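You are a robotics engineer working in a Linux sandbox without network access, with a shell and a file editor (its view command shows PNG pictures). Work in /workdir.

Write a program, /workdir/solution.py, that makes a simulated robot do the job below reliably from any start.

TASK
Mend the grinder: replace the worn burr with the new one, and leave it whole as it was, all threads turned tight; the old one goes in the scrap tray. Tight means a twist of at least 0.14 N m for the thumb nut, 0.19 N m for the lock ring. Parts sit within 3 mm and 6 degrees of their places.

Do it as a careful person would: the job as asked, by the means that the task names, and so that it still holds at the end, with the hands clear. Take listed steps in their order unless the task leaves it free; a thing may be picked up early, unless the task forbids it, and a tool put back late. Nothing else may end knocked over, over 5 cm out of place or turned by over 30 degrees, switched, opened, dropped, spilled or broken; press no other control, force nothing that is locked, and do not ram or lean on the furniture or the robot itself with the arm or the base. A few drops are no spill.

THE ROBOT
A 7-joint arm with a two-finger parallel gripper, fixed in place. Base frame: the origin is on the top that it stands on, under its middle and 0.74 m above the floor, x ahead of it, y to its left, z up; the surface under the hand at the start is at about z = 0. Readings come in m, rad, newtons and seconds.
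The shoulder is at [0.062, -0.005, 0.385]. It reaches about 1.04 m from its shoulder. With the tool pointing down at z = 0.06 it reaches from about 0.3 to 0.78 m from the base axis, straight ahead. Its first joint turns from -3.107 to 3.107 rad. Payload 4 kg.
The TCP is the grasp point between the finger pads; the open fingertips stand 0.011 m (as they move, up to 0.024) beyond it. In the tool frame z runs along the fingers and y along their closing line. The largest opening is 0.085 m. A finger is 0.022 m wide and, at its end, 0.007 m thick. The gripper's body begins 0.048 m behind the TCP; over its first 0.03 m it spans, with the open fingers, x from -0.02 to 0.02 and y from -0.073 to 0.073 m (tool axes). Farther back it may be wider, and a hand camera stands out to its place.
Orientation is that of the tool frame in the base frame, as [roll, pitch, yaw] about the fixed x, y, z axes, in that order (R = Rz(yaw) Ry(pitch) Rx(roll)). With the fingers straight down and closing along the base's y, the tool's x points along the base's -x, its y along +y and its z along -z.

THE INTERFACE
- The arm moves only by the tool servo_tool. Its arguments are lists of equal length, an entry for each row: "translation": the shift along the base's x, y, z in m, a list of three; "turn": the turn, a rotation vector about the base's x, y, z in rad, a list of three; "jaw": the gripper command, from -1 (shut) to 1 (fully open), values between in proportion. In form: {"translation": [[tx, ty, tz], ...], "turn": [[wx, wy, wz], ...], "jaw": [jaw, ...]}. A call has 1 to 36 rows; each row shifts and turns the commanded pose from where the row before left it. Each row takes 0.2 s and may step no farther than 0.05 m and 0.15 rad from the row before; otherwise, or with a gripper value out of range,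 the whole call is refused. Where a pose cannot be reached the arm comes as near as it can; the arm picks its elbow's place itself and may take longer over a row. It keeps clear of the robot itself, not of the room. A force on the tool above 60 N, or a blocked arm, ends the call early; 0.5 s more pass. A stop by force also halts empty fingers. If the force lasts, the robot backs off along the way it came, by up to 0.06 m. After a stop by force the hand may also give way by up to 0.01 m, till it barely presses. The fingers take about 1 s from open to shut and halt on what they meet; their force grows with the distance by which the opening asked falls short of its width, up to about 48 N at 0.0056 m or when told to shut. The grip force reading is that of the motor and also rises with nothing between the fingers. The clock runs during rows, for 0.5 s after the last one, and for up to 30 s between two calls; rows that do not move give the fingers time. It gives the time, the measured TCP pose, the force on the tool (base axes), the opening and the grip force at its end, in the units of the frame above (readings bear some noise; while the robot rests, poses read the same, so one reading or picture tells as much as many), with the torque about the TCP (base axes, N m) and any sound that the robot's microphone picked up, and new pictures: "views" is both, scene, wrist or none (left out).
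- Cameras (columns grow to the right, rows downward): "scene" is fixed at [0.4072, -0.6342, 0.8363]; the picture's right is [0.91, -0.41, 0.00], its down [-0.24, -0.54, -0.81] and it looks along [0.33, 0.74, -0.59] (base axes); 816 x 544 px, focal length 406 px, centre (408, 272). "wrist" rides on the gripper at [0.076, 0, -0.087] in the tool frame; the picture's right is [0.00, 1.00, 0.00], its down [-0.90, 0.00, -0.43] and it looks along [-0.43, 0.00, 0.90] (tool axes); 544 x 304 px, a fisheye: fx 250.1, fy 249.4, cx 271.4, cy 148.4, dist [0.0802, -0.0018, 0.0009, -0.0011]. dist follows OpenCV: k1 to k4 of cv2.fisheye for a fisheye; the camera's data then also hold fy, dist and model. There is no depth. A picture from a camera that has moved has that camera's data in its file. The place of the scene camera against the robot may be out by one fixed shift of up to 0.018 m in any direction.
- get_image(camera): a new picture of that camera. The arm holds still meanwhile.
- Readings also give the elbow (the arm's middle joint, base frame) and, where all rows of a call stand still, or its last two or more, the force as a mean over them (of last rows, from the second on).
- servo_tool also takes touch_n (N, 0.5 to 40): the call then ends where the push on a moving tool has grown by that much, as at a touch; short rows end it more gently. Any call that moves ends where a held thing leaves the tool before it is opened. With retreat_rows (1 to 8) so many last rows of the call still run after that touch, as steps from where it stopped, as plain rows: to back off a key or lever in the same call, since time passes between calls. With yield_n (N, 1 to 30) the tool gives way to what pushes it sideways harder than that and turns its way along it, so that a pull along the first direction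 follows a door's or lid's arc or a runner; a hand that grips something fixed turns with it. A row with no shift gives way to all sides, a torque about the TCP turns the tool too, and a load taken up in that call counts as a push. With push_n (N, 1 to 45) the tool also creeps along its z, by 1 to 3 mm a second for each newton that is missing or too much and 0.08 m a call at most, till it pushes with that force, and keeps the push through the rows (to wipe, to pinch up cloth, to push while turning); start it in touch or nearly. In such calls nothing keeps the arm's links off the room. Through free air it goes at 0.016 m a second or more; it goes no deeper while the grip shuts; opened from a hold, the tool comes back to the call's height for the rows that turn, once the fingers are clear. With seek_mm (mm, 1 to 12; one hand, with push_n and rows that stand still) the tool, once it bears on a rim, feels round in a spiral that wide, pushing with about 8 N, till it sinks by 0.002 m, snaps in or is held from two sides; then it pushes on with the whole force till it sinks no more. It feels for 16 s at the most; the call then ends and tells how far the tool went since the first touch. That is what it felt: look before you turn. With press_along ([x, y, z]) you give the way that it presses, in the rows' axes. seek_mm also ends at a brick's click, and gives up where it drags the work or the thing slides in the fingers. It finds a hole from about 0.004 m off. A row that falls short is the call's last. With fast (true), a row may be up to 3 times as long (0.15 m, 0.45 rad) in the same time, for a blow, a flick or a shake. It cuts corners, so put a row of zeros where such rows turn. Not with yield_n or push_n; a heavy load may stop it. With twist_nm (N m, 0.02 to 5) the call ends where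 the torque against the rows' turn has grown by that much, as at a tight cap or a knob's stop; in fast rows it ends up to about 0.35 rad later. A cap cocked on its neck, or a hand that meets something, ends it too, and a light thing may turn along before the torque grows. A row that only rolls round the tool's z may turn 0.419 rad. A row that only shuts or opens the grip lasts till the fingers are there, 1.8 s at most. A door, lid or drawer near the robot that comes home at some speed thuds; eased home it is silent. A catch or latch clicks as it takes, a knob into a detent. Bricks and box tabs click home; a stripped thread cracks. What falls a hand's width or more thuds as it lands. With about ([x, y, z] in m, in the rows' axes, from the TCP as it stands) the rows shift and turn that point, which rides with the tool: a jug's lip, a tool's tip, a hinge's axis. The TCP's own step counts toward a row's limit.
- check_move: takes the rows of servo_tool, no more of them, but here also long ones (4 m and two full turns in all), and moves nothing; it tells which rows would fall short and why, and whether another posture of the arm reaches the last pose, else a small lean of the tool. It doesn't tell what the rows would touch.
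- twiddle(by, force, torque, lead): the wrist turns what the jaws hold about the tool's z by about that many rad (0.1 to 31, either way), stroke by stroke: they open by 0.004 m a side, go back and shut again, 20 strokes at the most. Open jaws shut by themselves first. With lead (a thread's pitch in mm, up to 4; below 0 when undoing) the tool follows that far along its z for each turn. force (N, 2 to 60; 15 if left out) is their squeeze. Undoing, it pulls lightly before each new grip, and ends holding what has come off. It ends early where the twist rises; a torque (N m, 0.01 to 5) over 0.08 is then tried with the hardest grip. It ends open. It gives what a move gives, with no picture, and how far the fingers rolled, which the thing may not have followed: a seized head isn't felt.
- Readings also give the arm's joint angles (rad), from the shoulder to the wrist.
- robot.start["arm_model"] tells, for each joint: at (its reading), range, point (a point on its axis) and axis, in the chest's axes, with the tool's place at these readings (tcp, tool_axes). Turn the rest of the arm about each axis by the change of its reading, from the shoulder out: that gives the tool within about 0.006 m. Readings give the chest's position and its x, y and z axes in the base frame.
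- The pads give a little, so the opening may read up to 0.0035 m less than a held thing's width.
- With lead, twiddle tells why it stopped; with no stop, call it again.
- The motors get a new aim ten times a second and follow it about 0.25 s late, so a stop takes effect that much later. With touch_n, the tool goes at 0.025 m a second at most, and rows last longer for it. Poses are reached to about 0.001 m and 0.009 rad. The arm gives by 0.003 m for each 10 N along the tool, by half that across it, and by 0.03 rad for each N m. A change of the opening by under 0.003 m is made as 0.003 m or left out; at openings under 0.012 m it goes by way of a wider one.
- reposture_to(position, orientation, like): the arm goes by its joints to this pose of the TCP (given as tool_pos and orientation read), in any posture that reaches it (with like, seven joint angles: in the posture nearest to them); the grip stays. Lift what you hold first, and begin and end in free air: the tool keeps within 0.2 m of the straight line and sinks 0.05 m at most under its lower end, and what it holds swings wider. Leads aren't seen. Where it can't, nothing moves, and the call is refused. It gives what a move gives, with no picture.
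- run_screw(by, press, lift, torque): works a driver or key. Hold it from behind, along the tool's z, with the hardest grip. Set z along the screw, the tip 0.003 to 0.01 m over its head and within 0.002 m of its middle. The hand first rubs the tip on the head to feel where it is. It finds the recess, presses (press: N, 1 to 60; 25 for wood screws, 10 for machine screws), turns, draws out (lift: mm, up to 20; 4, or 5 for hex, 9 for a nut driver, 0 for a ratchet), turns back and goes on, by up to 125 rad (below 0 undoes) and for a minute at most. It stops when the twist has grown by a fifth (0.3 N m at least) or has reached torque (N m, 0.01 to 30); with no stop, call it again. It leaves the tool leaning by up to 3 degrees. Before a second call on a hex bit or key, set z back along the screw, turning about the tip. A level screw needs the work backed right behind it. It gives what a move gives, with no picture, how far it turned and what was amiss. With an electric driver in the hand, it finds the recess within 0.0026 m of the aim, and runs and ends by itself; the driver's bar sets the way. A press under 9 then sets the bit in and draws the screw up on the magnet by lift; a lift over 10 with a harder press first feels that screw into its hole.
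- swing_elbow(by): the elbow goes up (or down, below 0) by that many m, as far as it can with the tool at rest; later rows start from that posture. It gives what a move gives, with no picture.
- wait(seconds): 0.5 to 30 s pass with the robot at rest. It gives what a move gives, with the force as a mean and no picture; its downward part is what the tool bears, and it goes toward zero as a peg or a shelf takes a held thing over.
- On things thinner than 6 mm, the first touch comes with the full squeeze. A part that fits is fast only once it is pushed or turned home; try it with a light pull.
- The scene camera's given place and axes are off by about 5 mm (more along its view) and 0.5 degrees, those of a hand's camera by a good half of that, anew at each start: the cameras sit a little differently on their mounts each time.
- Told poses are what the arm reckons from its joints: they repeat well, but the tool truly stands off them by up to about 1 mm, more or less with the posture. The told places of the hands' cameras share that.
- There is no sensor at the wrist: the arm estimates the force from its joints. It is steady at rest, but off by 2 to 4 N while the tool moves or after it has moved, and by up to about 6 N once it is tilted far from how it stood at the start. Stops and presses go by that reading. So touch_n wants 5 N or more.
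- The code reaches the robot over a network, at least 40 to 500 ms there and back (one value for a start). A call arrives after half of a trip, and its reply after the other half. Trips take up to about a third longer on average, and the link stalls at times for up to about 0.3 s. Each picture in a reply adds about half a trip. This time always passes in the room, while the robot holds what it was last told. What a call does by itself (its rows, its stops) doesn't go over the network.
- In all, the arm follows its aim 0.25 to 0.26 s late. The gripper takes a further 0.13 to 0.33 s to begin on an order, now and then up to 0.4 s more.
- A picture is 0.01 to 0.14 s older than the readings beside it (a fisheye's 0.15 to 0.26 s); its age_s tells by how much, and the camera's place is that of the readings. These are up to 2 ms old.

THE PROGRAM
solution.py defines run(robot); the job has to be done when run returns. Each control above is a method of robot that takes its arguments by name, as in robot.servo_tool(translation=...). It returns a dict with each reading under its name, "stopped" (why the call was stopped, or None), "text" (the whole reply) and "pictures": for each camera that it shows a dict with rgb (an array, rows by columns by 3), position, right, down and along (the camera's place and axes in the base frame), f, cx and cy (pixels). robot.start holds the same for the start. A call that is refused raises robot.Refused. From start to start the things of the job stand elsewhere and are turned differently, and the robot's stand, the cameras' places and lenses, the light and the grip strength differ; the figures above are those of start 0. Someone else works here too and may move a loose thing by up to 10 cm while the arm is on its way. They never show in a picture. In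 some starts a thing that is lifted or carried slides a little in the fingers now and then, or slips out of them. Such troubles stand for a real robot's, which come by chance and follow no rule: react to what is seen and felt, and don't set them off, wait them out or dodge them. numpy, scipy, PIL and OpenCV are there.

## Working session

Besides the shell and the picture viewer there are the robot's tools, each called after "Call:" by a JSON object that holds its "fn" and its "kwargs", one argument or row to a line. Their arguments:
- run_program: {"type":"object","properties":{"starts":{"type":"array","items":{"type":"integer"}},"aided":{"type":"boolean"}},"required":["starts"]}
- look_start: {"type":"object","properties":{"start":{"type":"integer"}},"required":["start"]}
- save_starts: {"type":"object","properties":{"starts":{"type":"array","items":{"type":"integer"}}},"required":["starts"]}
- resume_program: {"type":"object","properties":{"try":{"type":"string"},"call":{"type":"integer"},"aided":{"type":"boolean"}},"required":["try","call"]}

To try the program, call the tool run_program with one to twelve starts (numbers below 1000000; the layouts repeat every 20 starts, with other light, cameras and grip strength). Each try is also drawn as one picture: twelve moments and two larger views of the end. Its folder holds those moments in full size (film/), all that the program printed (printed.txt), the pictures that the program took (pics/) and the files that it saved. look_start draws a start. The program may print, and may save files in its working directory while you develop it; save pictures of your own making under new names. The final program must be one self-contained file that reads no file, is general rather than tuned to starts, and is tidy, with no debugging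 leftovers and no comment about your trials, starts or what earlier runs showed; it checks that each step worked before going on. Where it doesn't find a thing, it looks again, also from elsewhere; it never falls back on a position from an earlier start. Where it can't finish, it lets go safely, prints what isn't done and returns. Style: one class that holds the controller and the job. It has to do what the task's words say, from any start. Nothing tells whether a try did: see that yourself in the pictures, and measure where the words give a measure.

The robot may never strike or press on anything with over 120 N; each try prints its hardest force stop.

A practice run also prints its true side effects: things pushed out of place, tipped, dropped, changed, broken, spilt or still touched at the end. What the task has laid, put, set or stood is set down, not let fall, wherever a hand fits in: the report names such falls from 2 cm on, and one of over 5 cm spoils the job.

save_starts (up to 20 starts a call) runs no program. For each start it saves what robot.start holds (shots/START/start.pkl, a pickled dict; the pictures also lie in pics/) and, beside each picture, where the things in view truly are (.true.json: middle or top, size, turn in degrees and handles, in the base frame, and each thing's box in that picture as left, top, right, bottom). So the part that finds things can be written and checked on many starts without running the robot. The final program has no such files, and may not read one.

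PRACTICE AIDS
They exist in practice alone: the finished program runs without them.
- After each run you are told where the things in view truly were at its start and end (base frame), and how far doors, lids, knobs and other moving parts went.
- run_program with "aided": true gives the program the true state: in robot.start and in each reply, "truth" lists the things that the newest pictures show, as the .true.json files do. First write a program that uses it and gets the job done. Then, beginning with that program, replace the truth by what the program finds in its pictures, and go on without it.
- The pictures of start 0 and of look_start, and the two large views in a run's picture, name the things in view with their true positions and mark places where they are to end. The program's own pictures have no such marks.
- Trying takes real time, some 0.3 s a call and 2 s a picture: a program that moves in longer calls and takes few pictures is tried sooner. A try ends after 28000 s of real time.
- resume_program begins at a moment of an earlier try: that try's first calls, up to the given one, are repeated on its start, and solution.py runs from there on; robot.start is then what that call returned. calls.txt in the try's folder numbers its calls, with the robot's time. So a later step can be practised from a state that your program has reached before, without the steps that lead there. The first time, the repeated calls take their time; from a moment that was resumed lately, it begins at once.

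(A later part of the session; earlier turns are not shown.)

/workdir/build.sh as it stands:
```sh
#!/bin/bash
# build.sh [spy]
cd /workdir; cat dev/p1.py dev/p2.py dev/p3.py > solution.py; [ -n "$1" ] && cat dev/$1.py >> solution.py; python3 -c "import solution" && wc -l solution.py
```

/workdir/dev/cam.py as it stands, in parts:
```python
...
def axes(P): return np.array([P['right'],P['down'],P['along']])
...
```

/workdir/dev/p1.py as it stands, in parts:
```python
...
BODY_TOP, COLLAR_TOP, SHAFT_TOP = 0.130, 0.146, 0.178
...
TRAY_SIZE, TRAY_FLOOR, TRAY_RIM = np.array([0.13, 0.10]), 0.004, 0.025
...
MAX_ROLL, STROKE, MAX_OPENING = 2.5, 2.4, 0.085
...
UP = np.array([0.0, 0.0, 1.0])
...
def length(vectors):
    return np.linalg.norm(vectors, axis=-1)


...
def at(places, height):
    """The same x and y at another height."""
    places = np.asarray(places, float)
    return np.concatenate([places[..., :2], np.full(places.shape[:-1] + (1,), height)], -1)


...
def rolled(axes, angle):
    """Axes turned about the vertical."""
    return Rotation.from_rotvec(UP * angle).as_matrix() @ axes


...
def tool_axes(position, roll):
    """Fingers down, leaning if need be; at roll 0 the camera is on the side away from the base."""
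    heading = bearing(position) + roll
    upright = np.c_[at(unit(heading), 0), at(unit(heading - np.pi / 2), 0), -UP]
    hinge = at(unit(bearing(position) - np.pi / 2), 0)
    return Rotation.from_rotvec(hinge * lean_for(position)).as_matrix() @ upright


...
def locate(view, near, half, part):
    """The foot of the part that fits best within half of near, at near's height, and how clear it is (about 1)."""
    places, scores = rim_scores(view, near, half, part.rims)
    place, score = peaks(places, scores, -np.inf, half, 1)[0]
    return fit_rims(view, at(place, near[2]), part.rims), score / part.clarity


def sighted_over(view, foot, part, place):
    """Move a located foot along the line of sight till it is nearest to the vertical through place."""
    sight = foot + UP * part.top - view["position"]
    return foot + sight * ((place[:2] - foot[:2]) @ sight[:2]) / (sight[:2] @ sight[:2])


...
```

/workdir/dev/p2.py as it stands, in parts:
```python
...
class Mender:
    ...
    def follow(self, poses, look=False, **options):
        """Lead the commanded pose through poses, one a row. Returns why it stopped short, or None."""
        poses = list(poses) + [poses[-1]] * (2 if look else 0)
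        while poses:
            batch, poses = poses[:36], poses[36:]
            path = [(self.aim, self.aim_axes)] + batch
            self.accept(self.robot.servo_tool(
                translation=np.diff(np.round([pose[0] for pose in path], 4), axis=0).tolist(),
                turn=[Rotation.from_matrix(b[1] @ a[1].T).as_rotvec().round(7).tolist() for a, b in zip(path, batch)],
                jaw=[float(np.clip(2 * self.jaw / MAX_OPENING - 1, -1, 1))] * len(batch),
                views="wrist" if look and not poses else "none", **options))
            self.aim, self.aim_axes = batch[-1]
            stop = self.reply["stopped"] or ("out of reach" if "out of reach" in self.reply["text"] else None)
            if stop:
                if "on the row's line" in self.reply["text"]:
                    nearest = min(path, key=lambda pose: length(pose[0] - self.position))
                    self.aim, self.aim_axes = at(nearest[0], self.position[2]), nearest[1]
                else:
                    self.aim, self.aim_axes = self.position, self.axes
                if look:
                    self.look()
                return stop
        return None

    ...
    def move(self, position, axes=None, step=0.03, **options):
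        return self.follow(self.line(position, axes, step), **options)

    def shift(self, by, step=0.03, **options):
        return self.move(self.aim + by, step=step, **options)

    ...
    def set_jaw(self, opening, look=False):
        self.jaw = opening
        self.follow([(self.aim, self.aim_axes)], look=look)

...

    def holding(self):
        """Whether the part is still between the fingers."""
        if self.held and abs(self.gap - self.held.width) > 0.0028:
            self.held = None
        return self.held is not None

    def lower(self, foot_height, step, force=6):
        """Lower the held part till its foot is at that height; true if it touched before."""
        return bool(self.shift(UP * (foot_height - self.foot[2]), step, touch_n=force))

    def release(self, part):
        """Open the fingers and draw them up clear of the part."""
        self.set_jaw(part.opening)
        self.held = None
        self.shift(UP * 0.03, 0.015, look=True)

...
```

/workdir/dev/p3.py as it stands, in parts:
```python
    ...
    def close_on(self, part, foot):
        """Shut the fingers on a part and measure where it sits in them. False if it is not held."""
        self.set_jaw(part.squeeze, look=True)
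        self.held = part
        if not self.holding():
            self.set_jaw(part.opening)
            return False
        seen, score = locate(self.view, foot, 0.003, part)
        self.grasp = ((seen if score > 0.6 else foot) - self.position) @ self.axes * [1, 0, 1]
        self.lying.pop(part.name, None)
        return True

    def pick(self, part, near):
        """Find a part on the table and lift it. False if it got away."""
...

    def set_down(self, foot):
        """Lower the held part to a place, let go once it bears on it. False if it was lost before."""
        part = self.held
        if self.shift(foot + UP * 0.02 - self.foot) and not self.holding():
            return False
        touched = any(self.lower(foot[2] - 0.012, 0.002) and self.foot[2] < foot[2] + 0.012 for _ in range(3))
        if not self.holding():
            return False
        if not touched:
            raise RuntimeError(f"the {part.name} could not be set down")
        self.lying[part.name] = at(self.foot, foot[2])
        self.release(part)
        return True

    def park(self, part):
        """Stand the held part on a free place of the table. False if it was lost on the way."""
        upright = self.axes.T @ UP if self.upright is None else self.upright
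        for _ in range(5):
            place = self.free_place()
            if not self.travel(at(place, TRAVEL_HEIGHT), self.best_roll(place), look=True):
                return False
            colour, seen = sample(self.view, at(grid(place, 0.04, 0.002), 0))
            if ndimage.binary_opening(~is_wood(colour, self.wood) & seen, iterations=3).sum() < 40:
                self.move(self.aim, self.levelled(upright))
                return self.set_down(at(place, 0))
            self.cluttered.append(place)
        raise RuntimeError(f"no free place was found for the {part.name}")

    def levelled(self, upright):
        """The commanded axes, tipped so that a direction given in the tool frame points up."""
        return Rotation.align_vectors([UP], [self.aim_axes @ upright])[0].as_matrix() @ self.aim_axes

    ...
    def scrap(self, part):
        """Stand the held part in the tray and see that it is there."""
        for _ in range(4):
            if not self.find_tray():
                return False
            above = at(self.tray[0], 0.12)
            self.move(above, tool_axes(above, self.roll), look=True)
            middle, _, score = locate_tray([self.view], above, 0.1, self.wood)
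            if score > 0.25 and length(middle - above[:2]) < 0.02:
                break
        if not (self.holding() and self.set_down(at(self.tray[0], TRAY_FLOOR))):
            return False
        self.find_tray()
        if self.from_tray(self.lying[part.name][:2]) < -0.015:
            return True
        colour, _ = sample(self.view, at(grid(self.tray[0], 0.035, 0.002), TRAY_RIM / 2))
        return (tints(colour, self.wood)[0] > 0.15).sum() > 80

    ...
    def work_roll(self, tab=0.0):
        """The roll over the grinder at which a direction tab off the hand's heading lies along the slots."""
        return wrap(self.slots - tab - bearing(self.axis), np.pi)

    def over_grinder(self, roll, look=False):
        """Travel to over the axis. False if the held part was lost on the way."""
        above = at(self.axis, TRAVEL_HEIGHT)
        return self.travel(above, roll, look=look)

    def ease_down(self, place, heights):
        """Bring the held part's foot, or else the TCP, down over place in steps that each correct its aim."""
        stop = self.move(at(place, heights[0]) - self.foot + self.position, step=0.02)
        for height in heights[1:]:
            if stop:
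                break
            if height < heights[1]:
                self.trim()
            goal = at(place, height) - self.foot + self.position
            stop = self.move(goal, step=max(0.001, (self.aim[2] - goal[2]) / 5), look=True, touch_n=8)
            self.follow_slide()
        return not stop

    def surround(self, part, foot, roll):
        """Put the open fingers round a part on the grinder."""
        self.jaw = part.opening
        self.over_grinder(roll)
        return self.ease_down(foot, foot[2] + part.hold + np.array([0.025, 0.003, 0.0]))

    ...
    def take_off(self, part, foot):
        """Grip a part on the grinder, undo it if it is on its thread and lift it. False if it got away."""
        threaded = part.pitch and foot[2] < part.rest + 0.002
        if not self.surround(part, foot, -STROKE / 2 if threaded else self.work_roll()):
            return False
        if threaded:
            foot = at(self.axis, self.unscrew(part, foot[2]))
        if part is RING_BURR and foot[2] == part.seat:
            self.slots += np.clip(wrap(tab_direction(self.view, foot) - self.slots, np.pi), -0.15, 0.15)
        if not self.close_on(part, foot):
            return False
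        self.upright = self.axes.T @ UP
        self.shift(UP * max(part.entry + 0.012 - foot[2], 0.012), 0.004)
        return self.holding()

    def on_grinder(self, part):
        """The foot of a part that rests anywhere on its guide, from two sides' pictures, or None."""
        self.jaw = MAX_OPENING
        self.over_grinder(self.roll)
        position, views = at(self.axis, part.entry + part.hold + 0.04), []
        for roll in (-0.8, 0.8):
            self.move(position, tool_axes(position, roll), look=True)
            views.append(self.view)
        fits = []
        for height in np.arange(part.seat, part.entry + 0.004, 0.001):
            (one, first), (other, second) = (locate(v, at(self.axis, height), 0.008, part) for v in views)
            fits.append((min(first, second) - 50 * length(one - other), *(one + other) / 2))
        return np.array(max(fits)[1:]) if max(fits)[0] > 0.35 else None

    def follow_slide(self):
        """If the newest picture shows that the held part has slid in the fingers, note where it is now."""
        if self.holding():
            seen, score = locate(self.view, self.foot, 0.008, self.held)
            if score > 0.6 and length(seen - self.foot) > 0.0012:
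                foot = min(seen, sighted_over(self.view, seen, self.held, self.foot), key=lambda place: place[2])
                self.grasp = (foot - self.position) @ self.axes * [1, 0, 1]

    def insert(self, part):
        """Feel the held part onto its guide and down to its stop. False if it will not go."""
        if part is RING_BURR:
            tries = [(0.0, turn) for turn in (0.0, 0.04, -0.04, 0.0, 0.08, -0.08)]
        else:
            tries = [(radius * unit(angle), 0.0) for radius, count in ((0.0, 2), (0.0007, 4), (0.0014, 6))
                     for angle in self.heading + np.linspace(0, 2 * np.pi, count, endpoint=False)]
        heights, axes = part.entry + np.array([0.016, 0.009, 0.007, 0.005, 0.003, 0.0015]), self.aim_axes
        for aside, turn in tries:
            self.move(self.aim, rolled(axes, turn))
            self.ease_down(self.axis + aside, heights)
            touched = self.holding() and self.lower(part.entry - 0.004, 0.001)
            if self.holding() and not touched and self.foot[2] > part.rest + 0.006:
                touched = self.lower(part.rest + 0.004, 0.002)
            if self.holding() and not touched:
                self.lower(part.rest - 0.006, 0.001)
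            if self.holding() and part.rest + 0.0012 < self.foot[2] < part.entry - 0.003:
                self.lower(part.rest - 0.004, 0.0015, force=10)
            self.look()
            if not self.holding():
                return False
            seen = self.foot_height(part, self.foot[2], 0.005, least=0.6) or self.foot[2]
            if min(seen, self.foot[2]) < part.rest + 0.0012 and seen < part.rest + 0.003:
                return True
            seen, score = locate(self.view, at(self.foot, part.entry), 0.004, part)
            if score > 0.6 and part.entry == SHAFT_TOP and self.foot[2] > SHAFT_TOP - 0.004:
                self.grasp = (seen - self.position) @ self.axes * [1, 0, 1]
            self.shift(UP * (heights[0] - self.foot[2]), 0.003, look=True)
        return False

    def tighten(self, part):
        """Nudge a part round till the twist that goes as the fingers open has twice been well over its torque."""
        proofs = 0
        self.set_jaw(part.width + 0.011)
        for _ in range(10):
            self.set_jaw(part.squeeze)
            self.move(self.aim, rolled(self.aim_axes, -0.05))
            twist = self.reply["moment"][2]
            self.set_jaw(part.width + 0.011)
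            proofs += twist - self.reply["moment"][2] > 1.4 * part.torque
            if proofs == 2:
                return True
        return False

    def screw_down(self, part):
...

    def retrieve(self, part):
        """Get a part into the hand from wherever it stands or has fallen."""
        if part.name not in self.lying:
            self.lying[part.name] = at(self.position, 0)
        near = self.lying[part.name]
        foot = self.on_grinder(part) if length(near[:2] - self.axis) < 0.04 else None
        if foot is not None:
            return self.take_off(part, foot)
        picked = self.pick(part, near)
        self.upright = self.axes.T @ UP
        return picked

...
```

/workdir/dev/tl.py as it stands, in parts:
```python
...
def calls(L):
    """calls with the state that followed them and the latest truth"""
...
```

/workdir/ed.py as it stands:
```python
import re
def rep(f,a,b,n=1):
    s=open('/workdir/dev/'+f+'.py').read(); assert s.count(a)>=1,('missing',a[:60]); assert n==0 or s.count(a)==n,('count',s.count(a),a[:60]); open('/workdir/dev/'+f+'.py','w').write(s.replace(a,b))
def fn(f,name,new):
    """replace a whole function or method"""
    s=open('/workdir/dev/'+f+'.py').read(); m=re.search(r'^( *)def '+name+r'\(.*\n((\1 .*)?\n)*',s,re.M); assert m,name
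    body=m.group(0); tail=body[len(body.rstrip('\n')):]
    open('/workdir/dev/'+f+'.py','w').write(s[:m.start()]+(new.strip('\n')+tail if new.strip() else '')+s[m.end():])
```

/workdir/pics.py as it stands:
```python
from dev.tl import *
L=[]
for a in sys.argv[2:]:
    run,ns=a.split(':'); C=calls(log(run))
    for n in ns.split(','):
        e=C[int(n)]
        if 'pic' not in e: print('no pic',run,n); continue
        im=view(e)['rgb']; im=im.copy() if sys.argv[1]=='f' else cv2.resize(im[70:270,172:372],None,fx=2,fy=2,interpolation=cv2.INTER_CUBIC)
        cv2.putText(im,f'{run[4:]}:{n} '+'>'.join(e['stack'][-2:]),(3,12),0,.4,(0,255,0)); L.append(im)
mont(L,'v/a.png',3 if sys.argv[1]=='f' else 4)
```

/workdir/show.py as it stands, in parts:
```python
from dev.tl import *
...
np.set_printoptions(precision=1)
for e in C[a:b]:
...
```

```bash
cd /workdir && cat > t3.py <<'E'
from dev.tl import *
for run in sys.argv[1:]:
    C=calls(log(run)); out=[]
    for e in C:
        if e['stack'][-1:]==['tighten']:
            nm='thumb nut' if e['finger_gap']<.03 else 'lock ring'
            out.append('%d:%.0f'%(e['T'][nm]['yaw'],100*(e['moment'][2]-C[e['n']+1]['moment'][2]))); g=e['grip_force']
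        for r in e['rets']:
            if r['name']=='tighten': print(run[4:],nm[:5],'%.0fN'%g,r['ret'],*out); out=[]
E
python t3.py $(ls runs | grep ^019); python show.py 019_start36 594 622 'bean hopper' | cut -c1-230; python pics.py c 019_start34:267,269,272,273 019_start36:597,600,603,606
```

```text
start21 thumb 43N False -106:2 -108:0 -111:2 -114:2 -117:2 -120:2 -123:0 -126:1 -128:-1 -131:1
start21 thumb 43N False 173:2 170:1 167:0 164:0 162:1 159:3 156:2 153:0 150:3 147:2
start21 thumb 42N False 108:-1 105:2 102:1 100:-3 96:-1 94:0 91:1 88:1 85:1 82:-1
start21 thumb 43N True 64:-3 61:4 58:6 56:29 54:31
start21 lock  20N True 109:10 106:1 103:0 100:-1 97:0 97:36 97:48
start23 thumb 44N True 49:45 49:40
start24 thumb 41N True -1:26 -2:36
start24 lock  20N True 20:26 20:15 20:-2 20:45 20:48
start25 thumb 42N True -22:15 -22:11 -23:15 -25:24 -26:18 -28:28
start25 lock  22N True 19:3 17:-6 14:3 14:52 14:54
start26 thumb 39N False 6:2 3:0 0:1 -3:0 -6:-1 -9:-1 -11:-2 -14:1 -17:1 -20:1
start26 thumb 39N True 53:26 53:22
start26 lock  19N True 113:35 111:36
start29 thumb 40N True 51:16 51:21 50:31
start29 lock  20N True 113:37 110:2 107:1 105:28
start30 thumb 37N True -38:36 -39:33
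start30 lock  18N True -20:1 -22:9 -22:26 -22:-4 -23:54 -23:47
start31 thumb 47N False -163:1 -166:-1 -169:0 -172:0 -175:1 -178:1 179:1 177:-1 174:2 171:1
start31 thumb 48N True 48:36 48:19 47:15 47:23
start31 lock  18N True 106:45 106:18 106:26 106:20 106:8 106:51
start32 thumb 42N True 52:1 51:12 50:16 48:16 47:23 45:30
start32 lock  21N False 135:6 132:8 129:10 126:4 123:-4 121:14 119:21 116:24 114:26 112:26
start32 lock  20N True 105:30 104:59
start35 thumb 38N False 178:1 175:2 172:0 169:3 166:0 164:1 161:1 158:0 155:1 152:-1
start35 thumb 38N False 97:2 94:2 91:0 89:6 86:5 83:1 80:-1 77:-1 74:-3 71:2
start35 thumb 38N True 49:44 48:30
start35 lock  18N False 135:2 132:3 129:1 127:-4 124:4 121:-4 118:6 115:8 113:-7 110:-4
start35 lock  18N True 68:13 67:31 67:30
start36 thumb 41N False -99:-2 -102:2 -104:1 -107:0 -110:1 -113:0 -116:1 -119:3 -122:-1 -125:0
start36 thumb 41N False -166:1 -169:-1 -171:2 -174:0 -177:-2 180:2 177:-1 174:0 172:-1 168:2
start36 thumb 42N True 51:24 51:28
start36 lock  19N False 80:4 77:0 74:4 71:3 68:2 65:3 62:-4 59:4 57:3 53:-1
start36 lock  20N True 99:32 97:29
594 1172 deliver>retrieve>pick [566.3 105.9  56.1] F [ 1.  -0.8  0.4] Mz -0.24 g84.8/0 q3 0.04 q7 0.06 bean [567. 105.] f0 t0 y14.0  spot=[565.7 105.9   0. ]
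595 1175 pick>close_on>set_jaw [566.3 105.9  56.3] F [ 1.  -0.8  0.6] Mz -0.23 g57.2/19 q3 0.04 q7 0.06 bean [567. 105.] f0 t0 y14.0  close_on=True
596 1176 retrieve>pick>shift [565.8 106.1  86.2] F [-0.3 -1.5  1.3] Mz -0.17 g56.8/19 q3 0.04 q7 0.05 bean [566. 105.] f11 t0 y12.0  pick=True retrieve=True
597 1179 over_grinder>travel>rise [565.8 105.8 330.1] F [-0.1 -0.5 -0.1] Mz -0.14 g56.8/20 q3 0.08 q7 0.05 bean [566. 105.] f255 t0 y12.0  
598 1182 fit>over_grinder>travel [489.2 269.9 329.5] F [ 0.6 -1.9  1.1] Mz -0.24 g56.8/19 q3 0.09 q7 -0.51 bean [490. 269.] f254 t0 y0.0  follow_slide=None
599 1183 deliver>fit>insert [489.3 269.9 329.6] F [ 0.6 -1.8  1.2] Mz -0.23 g56.8/19 q3 0.09 q7 -0.51 bean [490. 269.] f254 t0 y0.0  
600 1185 fit>insert>ease_down [489.3 270.3 242.3] F [ 0.4 -1.5  1. ] Mz -0.19 g56.8/19 q3 0.08 q7 -0.51 bean [490. 270.] f167 t0 y0.0  
601 1187 fit>insert>ease_down [489.7 270.8 237.8] F [ 0.1 -2.8  4.4] Mz -0.02 g56.8/19 q3 0.08 q7 -0.51 bean [491. 270.] f162 t0 y0.0  follow_slide=None
602 1189 fit>insert>ease_down [489.7 270.8 237.8] F [-1.5 -3.9 10.1] Mz -0.02 g56.8/19 q3 0.08 q7 -0.51 bean [491. 270.] f162 t0 y0.0  follow_slide=None
603 1192 fit>insert>ease_down [490.2 270.7 236.8] F [-1.6 -4.  15.6] Mz -0.03 g56.8/19 q3 0.08 q7 -0.51 bean [491. 270.] f162 t0 y0.0  follow_slide=None
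604 1194 fit>insert>ease_down [490.5 270.7 233.4] F [ 0.  -3.3 17.4] Mz -0.18 g56.8/20 q3 0.08 q7 -0.51 bean [491. 270.] f162 t0 y0.0  follow_slide=None
605 1196 fit>insert>ease_down [490.7 270.5 230.9] F [-0.1 -2.7 18. ] Mz -0.04 g56.8/20 q3 0.07 q7 -0.50 bean [491. 270.] f162 t0 y0.0  follow_slide=None
606 1198 insert>lower>shift [489.8 269.9 227.5] F [ 1.2 -1.6  1.8] Mz 0.01 g56.8/19 q3 0.07 q7 -0.50 bean [490. 270.] f162 t0 y0.0 stopped in row 5: TOUCH 
607 1199 fit>insert>look [489.7 270.  227.7] F [3.4 0.3 0.1] Mz -0.18 g56.8/19 q3 0.07 q7 -0.50 bean [489. 270.] f162 t0 y0.0  foot_height=None
608 1201 fit>insert>shift [488.5 269.6 242. ] F [-0.1 -1.5 -0.4] Mz -0.35 g56.8/19 q3 0.08 q7 -0.51 bean [488. 269.] f177 t1 y0.0  
609 1202 deliver>fit>insert [488.5 269.6 241.9] F [-0.1 -1.6 -0.4] Mz -0.35 g56.8/19 q3 0.08 q7 -0.51 bean [488. 269.] f176 t1 y0.0  
610 1203 fit>insert>ease_down [488.5 269.6 241.9] F [-0.1 -1.6 -0.4] Mz -0.35 g56.8/19 q3 0.08 q7 -0.51 bean [488. 269.] f176 t1 y0.0  
611 1206 fit>insert>ease_down [488.7 269.6 235.3] F [0.8 0.5 2. ] Mz -0.11 g56.8/19 q3 0.07 q7 -0.51 bean [489. 269.] f170 t1 y0.0  follow_slide=None
612 1207 fit>insert>ease_down [489.4 269.4 233.7] F [1.1 1.6 3.7] Mz -0.12 g56.8/19 q3 0.07 q7 -0.50 bean [489. 269.] f168 t1 y0.0  follow_slide=None
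613 1209 fit>insert>ease_down [489.6 269.9 231. ] F [0.7 0.8 2.5] Mz -0.26 g56.8/19 q3 0.07 q7 -0.50 bean [489. 270.] f165 t1 y0.0  follow_slide=None
614 1211 fit>insert>ease_down [489.5 269.9 229.5] F [0.1 0.4 2.5] Mz -0.3 g56.8/19 q3 0.07 q7 -0.50 bean [489. 270.] f164 t1 y0.0  follow_slide=None
615 1213 fit>insert>ease_down [489.5 270.1 228.1] F [-0.1 -0.3  2.1] Mz -0.22 g56.8/19 q3 0.07 q7 -0.50 bean [489. 270.] f163 t1 y0.0  follow_slide=None
616 1215 insert>lower>shift [490.1 270.2 227.5] F [-0.5 -0.7  2. ] Mz -0.2 g56.8/19 q3 0.07 q7 -0.50 bean [490. 270.] f162 t0 y0.0 stopped in row 6: TOUCH 
617 1216 fit>insert>look [489.7 270.1 227.5] F [ 0.4 -0.1  1.3] Mz -0.19 g56.8/20 q3 0.07 q7 -0.50 bean [489. 270.] f162 t0 y0.0  foot_height=None
618 1218 fit>insert>shift [489.5 270.1 242. ] F [ 1.8 -1.4 -0.3] Mz -0.21 g56.8/19 q3 0.07 q7 -0.51 bean [489. 270.] f177 t0 y0.0  
619 1219 deliver>fit>insert [489.5 270.1 241.9] F [ 1.8 -1.3 -0.3] Mz -0.21 g56.8/20 q3 0.07 q7 -0.51 bean [489. 269.] f177 t0 y0.0  
620 1220 fit>insert>ease_down [490.4 270.6 241.9] F [ 1.4 -0.8 -0.6] Mz -0.18 g56.8/19 q3 0.07 q7 -0.51 bean [490. 270.] f177 t0 y0.0  
621 1223 fit>insert>ease_down [490.4 269.7 234.9] F [ 1.4 -0.3  0.1] Mz -0.19 g56.8/19 q3 0.07 q7 -0.50 bean [490. 269.] f170 t0 y0.0  follow_slide=None
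no pic 019_start36 597
no pic 019_start36 600
no pic 019_start36 606
```

View /workdir/v/a.png

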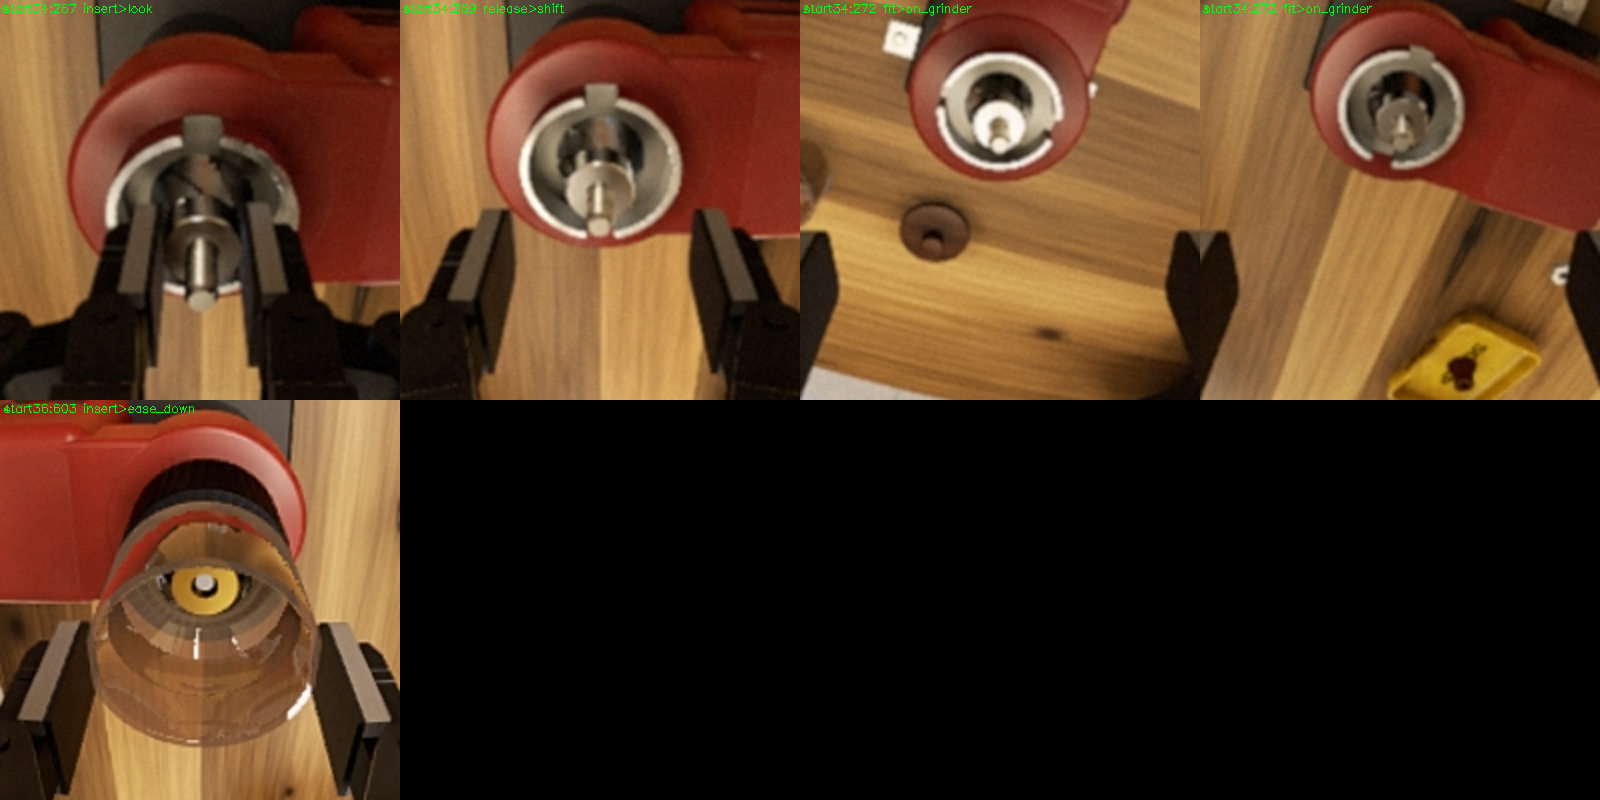

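```bash
cd /workdir
cat > e2.py <<'E'
from ed import *
fn('p2','holding','''
    def holding(self):
        """Whether the part is still between the fingers."""
        if self.held and (abs(self.gap - self.held.width) > 0.0028 or self.gap < self.jaw + 0.0015):
            self.held = None
        return self.held is not None
''')
rep('p2','''                if "on the row's line" in self.reply["text"]:
                    nearest = min(path, key=lambda pose: length(pose[0] - self.position))
                    self.aim, self.aim_axes = at(nearest[0], self.position[2]), nearest[1]
                else:
                    self.aim, self.aim_axes = self.position, self.axes
''','''                row = np.argmin([length(position - self.position) for position, _ in path])
                if "on the row's line" in self.reply["text"]:
                    self.aim, self.aim_axes = at(path[row][0], self.position[2]), path[row][1]
                else:
                    self.aim, self.aim_axes = self.position, self.axes
                if self.held and "left the tool" in stop:
                    self.lying[self.held.name], self.held = at(path[max(row - 4, 0)][0], 0), None
''')
fn('p3','follow_slide','''
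    def follow_slide(self):
        """If the newest picture shows that the held part has slid in the fingers, note where it is now."""
        if not self.holding():
            return
        sightings = [locate(self.view, self.foot - UP * drop, 0.002, self.held) for drop in np.arange(-1, 8) * 0.004]
        seen, score = max(sightings, key=lambda sighting: sighting[1] - 5 * length(sighting[0] - self.foot))
        foot = sighted_over(self.view, seen, self.held, self.foot)
        if score > 0.6 and length(foot - self.foot) > 0.0016:
            self.grasp = (foot - self.position) @ self.axes * [1, 0, 1]
''')
fn('p3','on_grinder','''
    def on_grinder(self, part):
        """The foot of a part that shows on its guide from two sides or is felt on its seat, else None."""
        self.jaw = MAX_OPENING
        self.over_grinder(self.roll)
        position, views = at(self.axis, max(part.entry, SHAFT_TOP) + part.hold + 0.03), []
        for roll in (-0.8, 0.8):
            self.move(position, tool_axes(position, roll), look=True)
            views.append(self.view)
        fits = []
        for height in np.arange(part.seat, part.entry + 0.004, 0.001):
            (one, first), (other, second) = (locate(view, at(self.axis, height), 0.008, part) for view in views)
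            fits.append((min(first, second) - 50 * length(one - other), *(one + other) / 2))
        if max(fits)[0] > 0.55:
            return np.array(max(fits)[1:])
        seat = at(self.axis, part.seat)
        felt = self.surround(part, seat, self.work_roll()) and self.close_on(part, seat)
        self.release(part)
        return seat if felt else None
''')
fn('p3','retrieve','''
    def retrieve(self, part):
        """Get a part into the hand from wherever it stands or has fallen."""
        near = self.lying.setdefault(part.name, at(self.position, 0))
        foot = self.on_grinder(part) if length(near[:2] - self.axis) < 0.06 else None
        if foot is not None:
            return self.take_off(part, foot)
        return self.pick(part, near)
''')
rep('p3','''        self.upright = self.axes.T @ UP
        self.shift(UP * max(''','''        self.shift(UP * max(''')
rep('p3','''        self.lying.pop(part.name, None)
''','''        self.upright = UP @ self.axes
        self.lying.pop(part.name, None)
''')
rep('p3','''        upright = self.axes.T @ UP if self.upright is None else self.upright
''','')
rep('p3','''                self.move(self.aim, self.levelled(upright))
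''','''                self.follow_slide()
                tipped, _ = Rotation.align_vectors([UP], [self.aim_axes @ self.upright])
                self.move(at(self.aim, 0.12), tipped.as_matrix() @ self.aim_axes, look=True)
''')
rep('p3','''                self.follow_slide()
                tipped''','''                tipped''')
rep('p3','return self.set_down(at(place, 0))','return self.set_down(part, at(place, 0))')
fn('p3','levelled','')
fn('p3','set_down','''
    def set_down(self, part, foot):
        """Lower the held part to a place, let go once it bears on it. False if it was lost before."""
        self.follow_slide()
        if self.holding():
            self.shift(foot + UP * 0.025 - self.foot, 0.02)
        touched = any(self.lower(foot[2] - 0.012, 0.002) and self.foot[2] < foot[2] + 0.004 + 0.008 * tries
                      for tries in range(4))
        if not self.holding():
            return False
        if not touched:
            raise RuntimeError(f"the {part.name} could not be set down")
        self.lying[part.name] = at(self.foot, foot[2])
        self.release(part)
        return True
''')
rep('p3','if not (self.holding() and self.set_down(at(self.tray[0], TRAY_FLOOR))):','if not self.set_down(part, at(self.tray[0], TRAY_FLOOR)):')
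fn('p2','lower','''
    def lower(self, foot_height, step, force=6):
        """Lower the held part till its foot is at that height; true if it touched before."""
        depth = self.foot[2] - foot_height
        return self.holding() and depth > step and bool(self.shift(-UP * depth, step, touch_n=force))
''')
rep('p3','''            touched = self.holding() and self.lower(part.entry - 0.004, 0.001)
            if self.holding() and not touched and self.foot[2] > part.rest + 0.006:
                touched = self.lower(part.rest + 0.004, 0.002)
            if self.holding() and not touched:
                self.lower(part.rest - 0.006, 0.001)
            if self.holding() and part.rest + 0.0012''','''            if not (self.lower(part.entry - 0.004, 0.001) or self.lower(part.rest + 0.004, 0.002)):
                self.lower(part.rest - 0.006, 0.001)
            if part.rest + 0.0012''')
rep('p3','np.array([0.016, 0.009,','np.array([0.025, 0.009,')
rep('p3','''            self.move(self.aim, rolled(axes, turn))
''','''            self.move(self.aim + UP * (heights[0] - self.foot[2]), rolled(axes, turn), step=0.015, look=True)
            self.follow_slide()
            if not self.holding():
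                return False
''')
rep('p3','''            self.shift(UP * (heights[0] - self.foot[2]), 0.003, look=True)
''','''            self.shift(UP * (heights[1] - self.foot[2]), 0.003)
''')
rep('p3','has twice been well over its torque','is time and again well over its torque')
rep('p3','''        for _ in range(10):
            self.set_jaw(part.squeeze)''','''        for nudges in range(30):
            self.set_jaw(part.squeeze)''')
rep('p3','''            if proofs == 2:
                return True
        return False
''','''            if proofs == 3 or nudges >= 7 * (proofs + 1):
                break
        return proofs == 3
''')
E
python e2.py && ./build.sh spy; python show.py 019_start32 96 112 'ring burr' | cut -c1-220;  python show.py 019_start29 212 226 'bean feeder' | cut -c1-220
```

```text
1054 solution.py
96 206 remove>deliver>park [673.1 139.2 329.6] F [-1.   1.  -1.6] Mz 0.12 g46.8/42 q3 0.40 q7 0.14 ring [673. 139.] f291 t0 y7.0  
97 208 park>set_down>shift [673.4 139.6 155.5] F [-0.5 -0.7 -0.3] Mz 0.07 g36.4/0 q3 0.37 q7 0.20 ring [689. 141.] f0 t0 y22.0 heard: thud | stopped in row 7: the held thing left the tool set_down=False park=False
98 210 search>travel>rise [673.  139.7 330.9] F [ 0.1 -0.2 -1.4] Mz 0.13 g85.2/0 q3 0.38 q7 0.14 ring [689. 141.] f0 t0 y22.0  
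99 211 pick>search>travel [673.4 139.9 329.3] F [-1.   0.  -0.3] Mz 0.14 g85.2/0 q3 0.38 q7 0.13 ring [689. 141.] f0 t0 y22.0  
100 213 pick>search>travel [673.8 139.4 169.7] F [-0.3  0.2  0.1] Mz 0.12 g85.2/0 q3 0.36 q7 0.19 ring [689. 141.] f0 t0 y22.0  spot=None spot=[688.1 141.1   0. ] search=[688.1 141.1   0. ]
101 215 pick>travel>rise [673.1 139.5 329.7] F [-0.7  0.4 -1.4] Mz 0.15 g72.4/0 q3 0.40 q7 0.14 ring [689. 141.] f0 t0 y22.0  
102 216 retrieve>pick>travel [688.8 140.9 329.6] F [-1.4  0.8  0.1] Mz 0.04 g72.4/0 q3 0.37 q7 0.26 ring [689. 141.] f0 t0 y22.0  
103 218 retrieve>pick>travel [689.  141.3 170. ] F [-0.9  0.   1.2] Mz 0.18 g72.4/0 q3 0.35 q7 0.31 ring [689. 141.] f0 t0 y22.0  
104 220 deliver>retrieve>pick [688.9 141.5  68.3] F [-0.6 -1.2 -0.7] Mz 0.09 g72.4/0 q3 0.31 q7 0.32 ring [689. 141.] f0 t0 y22.0  spot=[688.2 141.1   0. ]
105 223 deliver>retrieve>pick [688.6 141.6  38.7] F [-0.9  0.7  0.9] Mz 0.06 g72.4/0 q3 0.30 q7 0.33 ring [689. 141.] f0 t0 y22.0  spot=[688.1 140.9   0. ]
106 225 pick>close_on>set_jaw [688.9 141.7  39.1] F [-0.7  1.1  0.6] Mz 0.07 g46.0/42 q3 0.30 q7 0.33 ring [689. 142.] f0 t0 y21.0  close_on=True
107 227 retrieve>pick>shift [689.  141.1  69.5] F [-0.8  0.  -1.6] Mz 0.06 g42.4/1 q3 0.30 q7 0.32 ring [685. 147.] f0 t0 y19.0  pick=False retrieve=False
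108 229 search>travel>rise [688.8 140.9 329.5] F [-0.4  0.  -1.8] Mz 0.01 g85.2/0 q3 0.36 q7 0.26 ring [685. 147.] f0 t0 y19.0  
109 230 pick>search>travel [689.  141.4 329.8] F [-0.4 -1.   0. ] Mz 0.01 g85.2/0 q3 0.38 q7 0.13 ring [685. 147.] f0 t0 y19.0  
110 233 pick>search>travel [689.4 141.4 170.1] F [-1.3  0.6 -0.2] Mz 0.02 g85.2/0 q3 0.37 q7 0.19 ring [685. 147.] f0 t0 y19.0  spot=[684.1 147.    0. ] search=[684.1 147.    0. ]
111 235 deliver>retrieve>pick [684.8 147.1  68.9] F [-0.1 -0.9 -0.4] Mz 0.11 g72.4/0 q3 0.31 q7 0.27 ring [685. 147.] f0 t0 y19.0  spot=[684.1 147.3   0. ]
212 449 remove>take_off>shift [540.5 170.4 215.9] F [2.2 0.6 0.3] Mz 0.13 g20.5/40 q3 0.13 q7 -0.26 bean [540. 170.] f191 t0 y0.0  take_off=True
213 451 park>travel>rise [540.9 170.  330.4] F [1.3 0.  0.1] Mz -0.07 g20.5/41 q3 0.14 q7 -0.28 bean [540. 169.] f305 t0 y0.0  
214 455 deliver>park>travel [288.4 274.  330. ] F [2.3 0.8 2.7] Mz -0.02 g0.0/22 q3 -0.16 q7 -0.04 bean [430. 334.] f0 t0 y52.0 heard: thud | stopped in row 18: the held thing left the tool 
215 456 park>travel>look [288.4 274.  330. ] F [2.3 0.8 2.6] Mz -0.04 g0.0/33 q3 -0.16 q7 -0.04 bean [444. 339.] f0 t0 y52.0  park=False
216 458 pick>search>travel [288.4 274.  330. ] F [2.5 0.8 2.6] Mz -0.02 g61.2/0 q3 -0.16 q7 -0.04 bean [444. 339.] f0 t0 y52.0  
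217 460 pick>search>travel [288.4 274.1 170. ] F [1.6 0.5 1.2] Mz 0.07 g85.3/0 q3 -0.13 q7 -0.12 bean [444. 339.] f0 t0 y52.0  spot=None spot=None
218 462 search>travel>rise [288.6 273.6 330.4] F [1.1 1.3 0.3] Mz -0.01 g85.3/0 q3 -0.18 q7 -0.04 bean [444. 339.] f0 t0 y52.0  
219 464 pick>search>travel [388.8 273.6 329.4] F [ 0.4 -0.5  1.2] Mz -0.01 g85.3/0 q3 -0.13 q7 0.08 bean [444. 339.] f0 t0 y52.0  
220 466 pick>search>travel [388.8 273.4 169.5] F [0.8 0.2 2.1] Mz 0.17 g85.3/0 q3 -0.10 q7 0.04 bean [444. 339.] f0 t0 y52.0  spot=None spot=[442.4 338.9   0. ] search=[442.4 338.9   0. ]
221 469 pick>travel>rise [388.4 273.7 330.2] F [ 0.2  2.1 -0.2] Mz -0.03 g46.5/0 q3 -0.11 q7 0.09 bean [444. 339.] f0 t0 y52.0  
222 474 retrieve>pick>travel [443.5 340.3 329.2] F [ 1.4 -0.9 -0.4] Mz 0.08 g46.5/0 q3 0.46 q7 -2.30 bean [444. 339.] f0 t0 y52.0  
223 476 retrieve>pick>travel [443.5 339.2 169.6] F [-0.4  1.2  1.2] Mz 0.18 g46.5/0 q3 0.39 q7 -2.21 bean [444. 339.] f0 t0 y52.0  
224 478 deliver>retrieve>pick [442.9 338.9  55.7] F [0.2 0.6 2.2] Mz 0.01 g46.5/0 q3 0.30 q7 -2.14 bean [444. 339.] f0 t0 y52.0  spot=[442.8 339.1   0. ]
225 480 deliver>retrieve>pick [443.9 339.7  25.4] F [0.4 0.3 1.9] Mz 0.02 g46.5/0 q3 0.28 q7 -2.12 bean [444. 339.] f0 t0 y52.0  spot=[443.  339.2   0. ]
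```

Call:
{"fn": "run_program", "kwargs": {
  "starts": [23,34,36,37,38,40,42,47,48,53,59,50],
  "aided": true
}}

```text
start 23: the program ran to its end; ended at 1033 s after 547 calls; force stops 0; side effects: none; picture: runs/020_start23/film.png
truly, at the start (base frame, m): new burr middle [0.377, 0.083, 0.013], turned -110.0 degrees; lock ring middle [0.34, 0.22, 0.153], turned 0.0 degrees; bean hopper middle [0.34, 0.22, 0.192], turned 0.0 degrees; hopper lid middle [0.34, 0.22, 0.23], turned 0.0 degrees; scrap tray top [0.573, 0.205, 0.004], turned 32.0 degrees
truly, at the end (base frame, m): lock ring middle [0.34, 0.22, 0.153], turned 66.0 degrees; bean hopper middle [0.34, 0.22, 0.192], turned 5.0 degrees; hopper lid middle [0.34, 0.22, 0.23], turned 5.0 degrees; worn burr middle [0.573, 0.204, 0.017], turned 21.0 degrees; scrap tray top [0.573, 0.205, 0.004], turned 32.0 degrees; scrap tray middle [0.573, 0.205, 0.013], turned 32.0 degrees
The grinder is whole with its new burr, and the worn one is in the scrap tray.

start 34: the program ran to its end; ended at 1088 s after 522 calls; force stops 0; side effects: none; picture: runs/020_start34/film.png
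truly, at the start (base frame, m): new burr middle [0.678, 0.33, 0.013], turned -87.0 degrees; lock ring middle [0.445, 0.134, 0.153], turned -135.0 degrees; bean hopper middle [0.445, 0.134, 0.192], turned -135.0 degrees; hopper lid middle [0.445, 0.134, 0.23], turned -135.0 degrees; scrap tray top [0.365, -0.182, 0.004], turned -149.0 degrees
truly, at the end (base frame, m): lock ring middle [0.445, 0.134, 0.153], turned -33.0 degrees; bean hopper middle [0.445, 0.134, 0.192], turned -134.0 degrees; hopper lid middle [0.445, 0.135, 0.23], turned -133.0 degrees; worn burr middle [0.366, -0.185, 0.017], turned 149.0 degrees; scrap tray top [0.365, -0.182, 0.004], turned -149.0 degrees
The grinder is whole with its new burr, and the worn one is in the scrap tray.

start 36: the program ran to its end; ended at 872 s after 396 calls; force stops 0; side effects: none; picture: runs/020_start36/film.png
truly, at the start (base frame, m): new burr middle [0.32, 0.13, 0.013], turned -76.0 degrees; lock ring middle [0.49, 0.27, 0.153], turned 0.0 degrees; bean hopper middle [0.49, 0.27, 0.192], turned 0.0 degrees; hopper lid middle [0.49, 0.27, 0.23], turned 0.0 degrees; scrap tray top [0.75, 0.321, 0.004], turned 31.0 degrees
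truly, at the end (base frame, m): new burr middle [0.49, 0.27, 0.147], turned -98.0 degrees; bean feeder middle [0.49, 0.27, 0.165], turned -3.0 degrees; thumb nut middle [0.49, 0.27, 0.175], turned 48.0 degrees; ring burr middle [0.395, 0.031, 0.024], turned 8.0 degrees; lock ring middle [0.303, 0.27, 0.018], turned -5.0 degrees; bean hopper middle [0.611, 0.13, 0.03], turned 15.0 degrees; hopper lid middle [0.49, 0.101, 0.014], turned 15.0 degrees; worn burr middle [0.747, 0.32, 0.017], turned 24.0 degrees; scrap tray top [0.75, 0.321, 0.004], turned 31.0 degrees
Stopped: the arm was stopped on its way (stopped in row 9: the held thing left the tool; the commanded pose is now the measured one). Not done: fit the ring burr, fit the lock ring, fit the hopper, fit the lid.

start 37: the program ran to its end; ended at 1190 s after 535 calls; force stops 0; side effects: none; picture: runs/020_start37/film.png
truly, at the start (base frame, m): new burr middle [0.066, -0.268, 0.013], turned -172.0 degrees; lock ring middle [0.12, -0.44, 0.153], turned -90.0 degrees; bean hopper middle [0.12, -0.44, 0.192], turned -90.0 degrees; hopper lid middle [0.12, -0.44, 0.23], turned -90.0 degrees; scrap tray top [0.263, -0.732, 0.004], turned -71.0 degrees
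truly, at the end (base frame, m): lock ring middle [0.12, -0.44, 0.153], turned 12.0 degrees; bean hopper middle [0.12, -0.441, 0.192], turned -95.0 degrees; hopper lid middle [0.12, -0.44, 0.23], turned -95.0 degrees; worn burr middle [0.264, -0.73, 0.017], turned -74.0 degrees; scrap tray top [0.263, -0.732, 0.004], turned -71.0 degrees
The grinder is whole with its new burr, and the worn one is in the scrap tray.

start 38: the program ran to its end; ended at 1199 s after 539 calls; force stops 0; side effects: none; picture: runs/020_start38/film.png
truly, at the start (base frame, m): new burr middle [0.368, 0.148, 0.013], turned -22.0 degrees; lock ring middle [0.49, 0.22, 0.153], turned 0.0 degrees; bean hopper middle [0.49, 0.22, 0.192], turned 0.0 degrees; hopper lid middle [0.49, 0.22, 0.23], turned 0.0 degrees; scrap tray top [0.639, 0.133, 0.004], turned 27.0 degrees
truly, at the end (base frame, m): lock ring middle [0.49, 0.22, 0.153], turned 100.0 degrees; bean hopper middle [0.49, 0.22, 0.192], turned 5.0 degrees; hopper lid middle [0.49, 0.22, 0.23], turned 0.0 degrees; worn burr middle [0.637, 0.136, 0.017], turned 13.0 degrees; scrap tray top [0.639, 0.133, 0.004], turned 27.0 degrees; scrap tray middle [0.639, 0.133, 0.013], turned 27.0 degrees
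The grinder is whole with its new burr, and the worn one is in the scrap tray.

start 40: the program ran to its end; ended at 1021 s after 522 calls; force stops 0; side effects: none; picture: runs/020_start40/film.png
truly, at the start (base frame, m): new burr middle [0.38, -0.059, 0.013], turned 11.0 degrees; lock ring middle [0.39, 0.12, 0.153], turned 0.0 degrees; bean hopper middle [0.39, 0.12, 0.192], turned 0.0 degrees; hopper lid middle [0.39, 0.12, 0.23], turned 0.0 degrees; scrap tray top [0.679, 0.204, 0.004], turned -6.0 degrees
truly, at the end (base frame, m): lock ring middle [0.39, 0.12, 0.153], turned 105.0 degrees; bean hopper middle [0.39, 0.12, 0.192], turned -2.0 degrees; hopper lid middle [0.391, 0.12, 0.23], turned -3.0 degrees; worn burr middle [0.679, 0.204, 0.017], turned 19.0 degrees; scrap tray top [0.679, 0.204, 0.004], turned -6.0 degrees; scrap tray middle [0.679, 0.204, 0.013], turned -6.0 degrees
The grinder is whole with its new burr, and the worn one is in the scrap tray.

start 42: the program ran to its end; ended at 539 s after 249 calls; force stops 0; side effects: none; picture: runs/020_start42/film.png
truly, at the start (base frame, m): new burr middle [0.46, 0.164, 0.013], turned -57.0 degrees; lock ring middle [0.44, 0.27, 0.153], turned 0.0 degrees; bean hopper middle [0.44, 0.27, 0.192], turned 0.0 degrees; hopper lid middle [0.44, 0.27, 0.23], turned 0.0 degrees; scrap tray top [0.604, 0.43, 0.004], turned 28.0 degrees; leaflet middle [0.12, 0.496, 0.133], turned -9.0 degrees
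truly, at the end (base frame, m): new burr middle [0.451, 0.165, 0.013], turned -56.0 degrees; bean feeder middle [0.68, 0.114, 0.005], turned 10.0 degrees; thumb nut middle [0.491, 0.058, 0.006], turned -54.0 degrees; ring burr middle [0.381, 0.086, 0.014], turned 16.0 degrees; lock ring middle [0.252, 0.271, 0.018], turned 55.0 degrees; bean hopper middle [0.628, 0.27, 0.03], turned 27.0 degrees; hopper lid middle [0.572, 0.138, 0.014], turned 16.0 degrees; worn burr middle [0.604, 0.43, 0.017], turned 38.0 degrees; scrap tray top [0.604, 0.43, 0.004], turned 28.0 degrees; scrap tray middle [0.604, 0.43, 0.013], turned 28.0 degrees
Stopped: the arm was stopped on its way (stopped in row 9: the held thing left the tool; the commanded pose is now the measured one). Not done: fit the new burr, fit the feeder, fit the thumb nut, fit the ring burr, fit the lock ring, fit the hopper, fit the lid.

start 47: the program ran to its end; ended at 56 s after 22 calls; force stops 0; side effects: none; picture: runs/020_start47/film.png
truly, at the start (base frame, m): new burr middle [0.397, 0.192, 0.013], turned -23.0 degrees; lock ring middle [0.54, 0.17, 0.153], turned 0.0 degrees; bean hopper middle [0.54, 0.17, 0.192], turned 0.0 degrees; hopper lid middle [0.54, 0.17, 0.23], turned 0.0 degrees; scrap tray top [0.831, 0.263, 0.004], turned -5.0 degrees
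truly, at the end (base frame, m): new burr middle [0.397, 0.192, 0.013], turned -23.0 degrees; lock ring middle [0.54, 0.17, 0.153], turned 0.0 degrees; bean hopper middle [0.54, 0.17, 0.192], turned 0.0 degrees; hopper lid middle [0.55, 0.0, 0.014], turned 4.0 degrees; scrap tray top [0.831, 0.263, 0.004], turned -5.0 degrees
Stopped: the arm was stopped on its way (stopped in row 11: the held thing left the tool; the commanded pose is now the measured one). Not done: take off the lid, take off the hopper, take off the lock ring, take off the ring burr, take off the thumb nut, take off the feeder, take off the worn burr, fit the new burr, fit the feeder, fit the thumb nut, fit the ring burr, fit the lock ring, fit the hopper, fit the lid.

start 48: the program ran to its end; ended at 1193 s after 547 calls; force stops 0; side effects: none; picture: runs/020_start48/film.png
truly, at the start (base frame, m): new burr middle [0.357, 0.26, 0.013], turned 81.0 degrees; lock ring middle [0.49, 0.12, 0.153], turned 0.0 degrees; bean hopper middle [0.49, 0.12, 0.192], turned 0.0 degrees; hopper lid middle [0.49, 0.12, 0.23], turned 0.0 degrees; scrap tray top [0.744, 0.262, 0.004], turned -20.0 degrees
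truly, at the end (base frame, m): lock ring middle [0.49, 0.12, 0.153], turned 109.0 degrees; bean hopper middle [0.49, 0.12, 0.192], turned -5.0 degrees; hopper lid middle [0.49, 0.12, 0.23], turned -6.0 degrees; worn burr middle [0.74, 0.263, 0.017], turned 21.0 degrees; scrap tray top [0.744, 0.262, 0.004], turned -20.0 degrees; scrap tray middle [0.744, 0.262, 0.013], turned -20.0 degrees
The grinder is whole with its new burr, and the worn one is in the scrap tray.

start 53: the program ran to its end; ended at 1235 s after 601 calls; force stops 0; side effects: none; picture: runs/020_start53/film.png
truly, at the start (base frame, m): new burr middle [0.26, 0.122, 0.013], turned 80.0 degrees; lock ring middle [0.39, 0.17, 0.153], turned 0.0 degrees; bean hopper middle [0.39, 0.17, 0.192], turned 0.0 degrees; hopper lid middle [0.39, 0.17, 0.23], turned 0.0 degrees; scrap tray top [0.564, 0.23, 0.004], turned 26.0 degrees; leaflet middle [0.023, 0.411, 0.133], turned 16.0 degrees
truly, at the end (base frame, m): lock ring middle [0.39, 0.17, 0.153], turned 104.0 degrees; bean hopper middle [0.39, 0.17, 0.192], turned -1.0 degrees; hopper lid middle [0.39, 0.17, 0.23], turned 6.0 degrees; worn burr middle [0.563, 0.235, 0.017], turned 25.0 degrees; scrap tray top [0.564, 0.23, 0.004], turned 26.0 degrees; scrap tray middle [0.564, 0.23, 0.013], turned 26.0 degrees
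The grinder is whole with its new burr, and the worn one is in the scrap tray.

start 59: the program ran to its end; ended at 1664 s after 1043 calls; force stops 0; side effects: none; picture: runs/020_start59/film.png
truly, at the start (base frame, m): new burr middle [0.495, -0.652, 0.013], turned 112.0 degrees; lock ring middle [0.205, -0.587, 0.153], turned 135.0 degrees; bean hopper middle [0.205, -0.587, 0.192], turned 135.0 degrees; hopper lid middle [0.205, -0.587, 0.23], turned 135.0 degrees; scrap tray top [-0.005, -0.525, 0.004], turned 158.0 degrees
truly, at the end (base frame, m): new burr middle [0.205, -0.587, 0.147], turned 131.0 degrees; thumb nut middle [0.204, -0.587, 0.175], turned -85.0 degrees; ring burr middle [0.434, -0.508, 0.014], turned 125.0 degrees; lock ring middle [0.093, -0.435, 0.018], turned 158.0 degrees; bean hopper middle [0.218, -0.404, 0.03], turned 112.0 degrees; hopper lid middle [0.326, -0.471, 0.014], turned 118.0 degrees; worn burr middle [-0.007, -0.527, 0.017], turned 83.0 degrees; scrap tray top [-0.005, -0.525, 0.004], turned 158.0 degrees; scrap tray middle [-0.005, -0.525, 0.013], turned 158.0 degrees
Stopped: the thumb nut did not come off its thread. Not done: fit the thumb nut, fit the ring burr, fit the lock ring, fit the hopper, fit the lid.

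start 50: the program ran to its end; ended at 1126 s after 575 calls; force stops 0; side effects: none; picture: runs/020_start50/film.png
truly, at the start (base frame, m): new burr middle [0.014, 0.696, 0.013], turned 80.0 degrees; lock ring middle [0.22, 0.51, 0.153], turned -90.0 degrees; bean hopper middle [0.22, 0.51, 0.192], turned -90.0 degrees; hopper lid middle [0.22, 0.51, 0.23], turned -90.0 degrees; scrap tray top [0.343, 0.364, 0.004], turned -75.0 degrees
truly, at the end (base frame, m): lock ring middle [0.22, 0.51, 0.153], turned 13.0 degrees; bean hopper middle [0.22, 0.51, 0.192], turned -87.0 degrees; hopper lid middle [0.219, 0.51, 0.23], turned -86.0 degrees; worn burr middle [0.344, 0.362, 0.017], turned -127.0 degrees; scrap tray top [0.343, 0.364, 0.004], turned -75.0 degrees; scrap tray middle [0.343, 0.364, 0.013], turned -75.0 degrees
The grinder is whole with its new burr, and the worn one is in the scrap tray.
```

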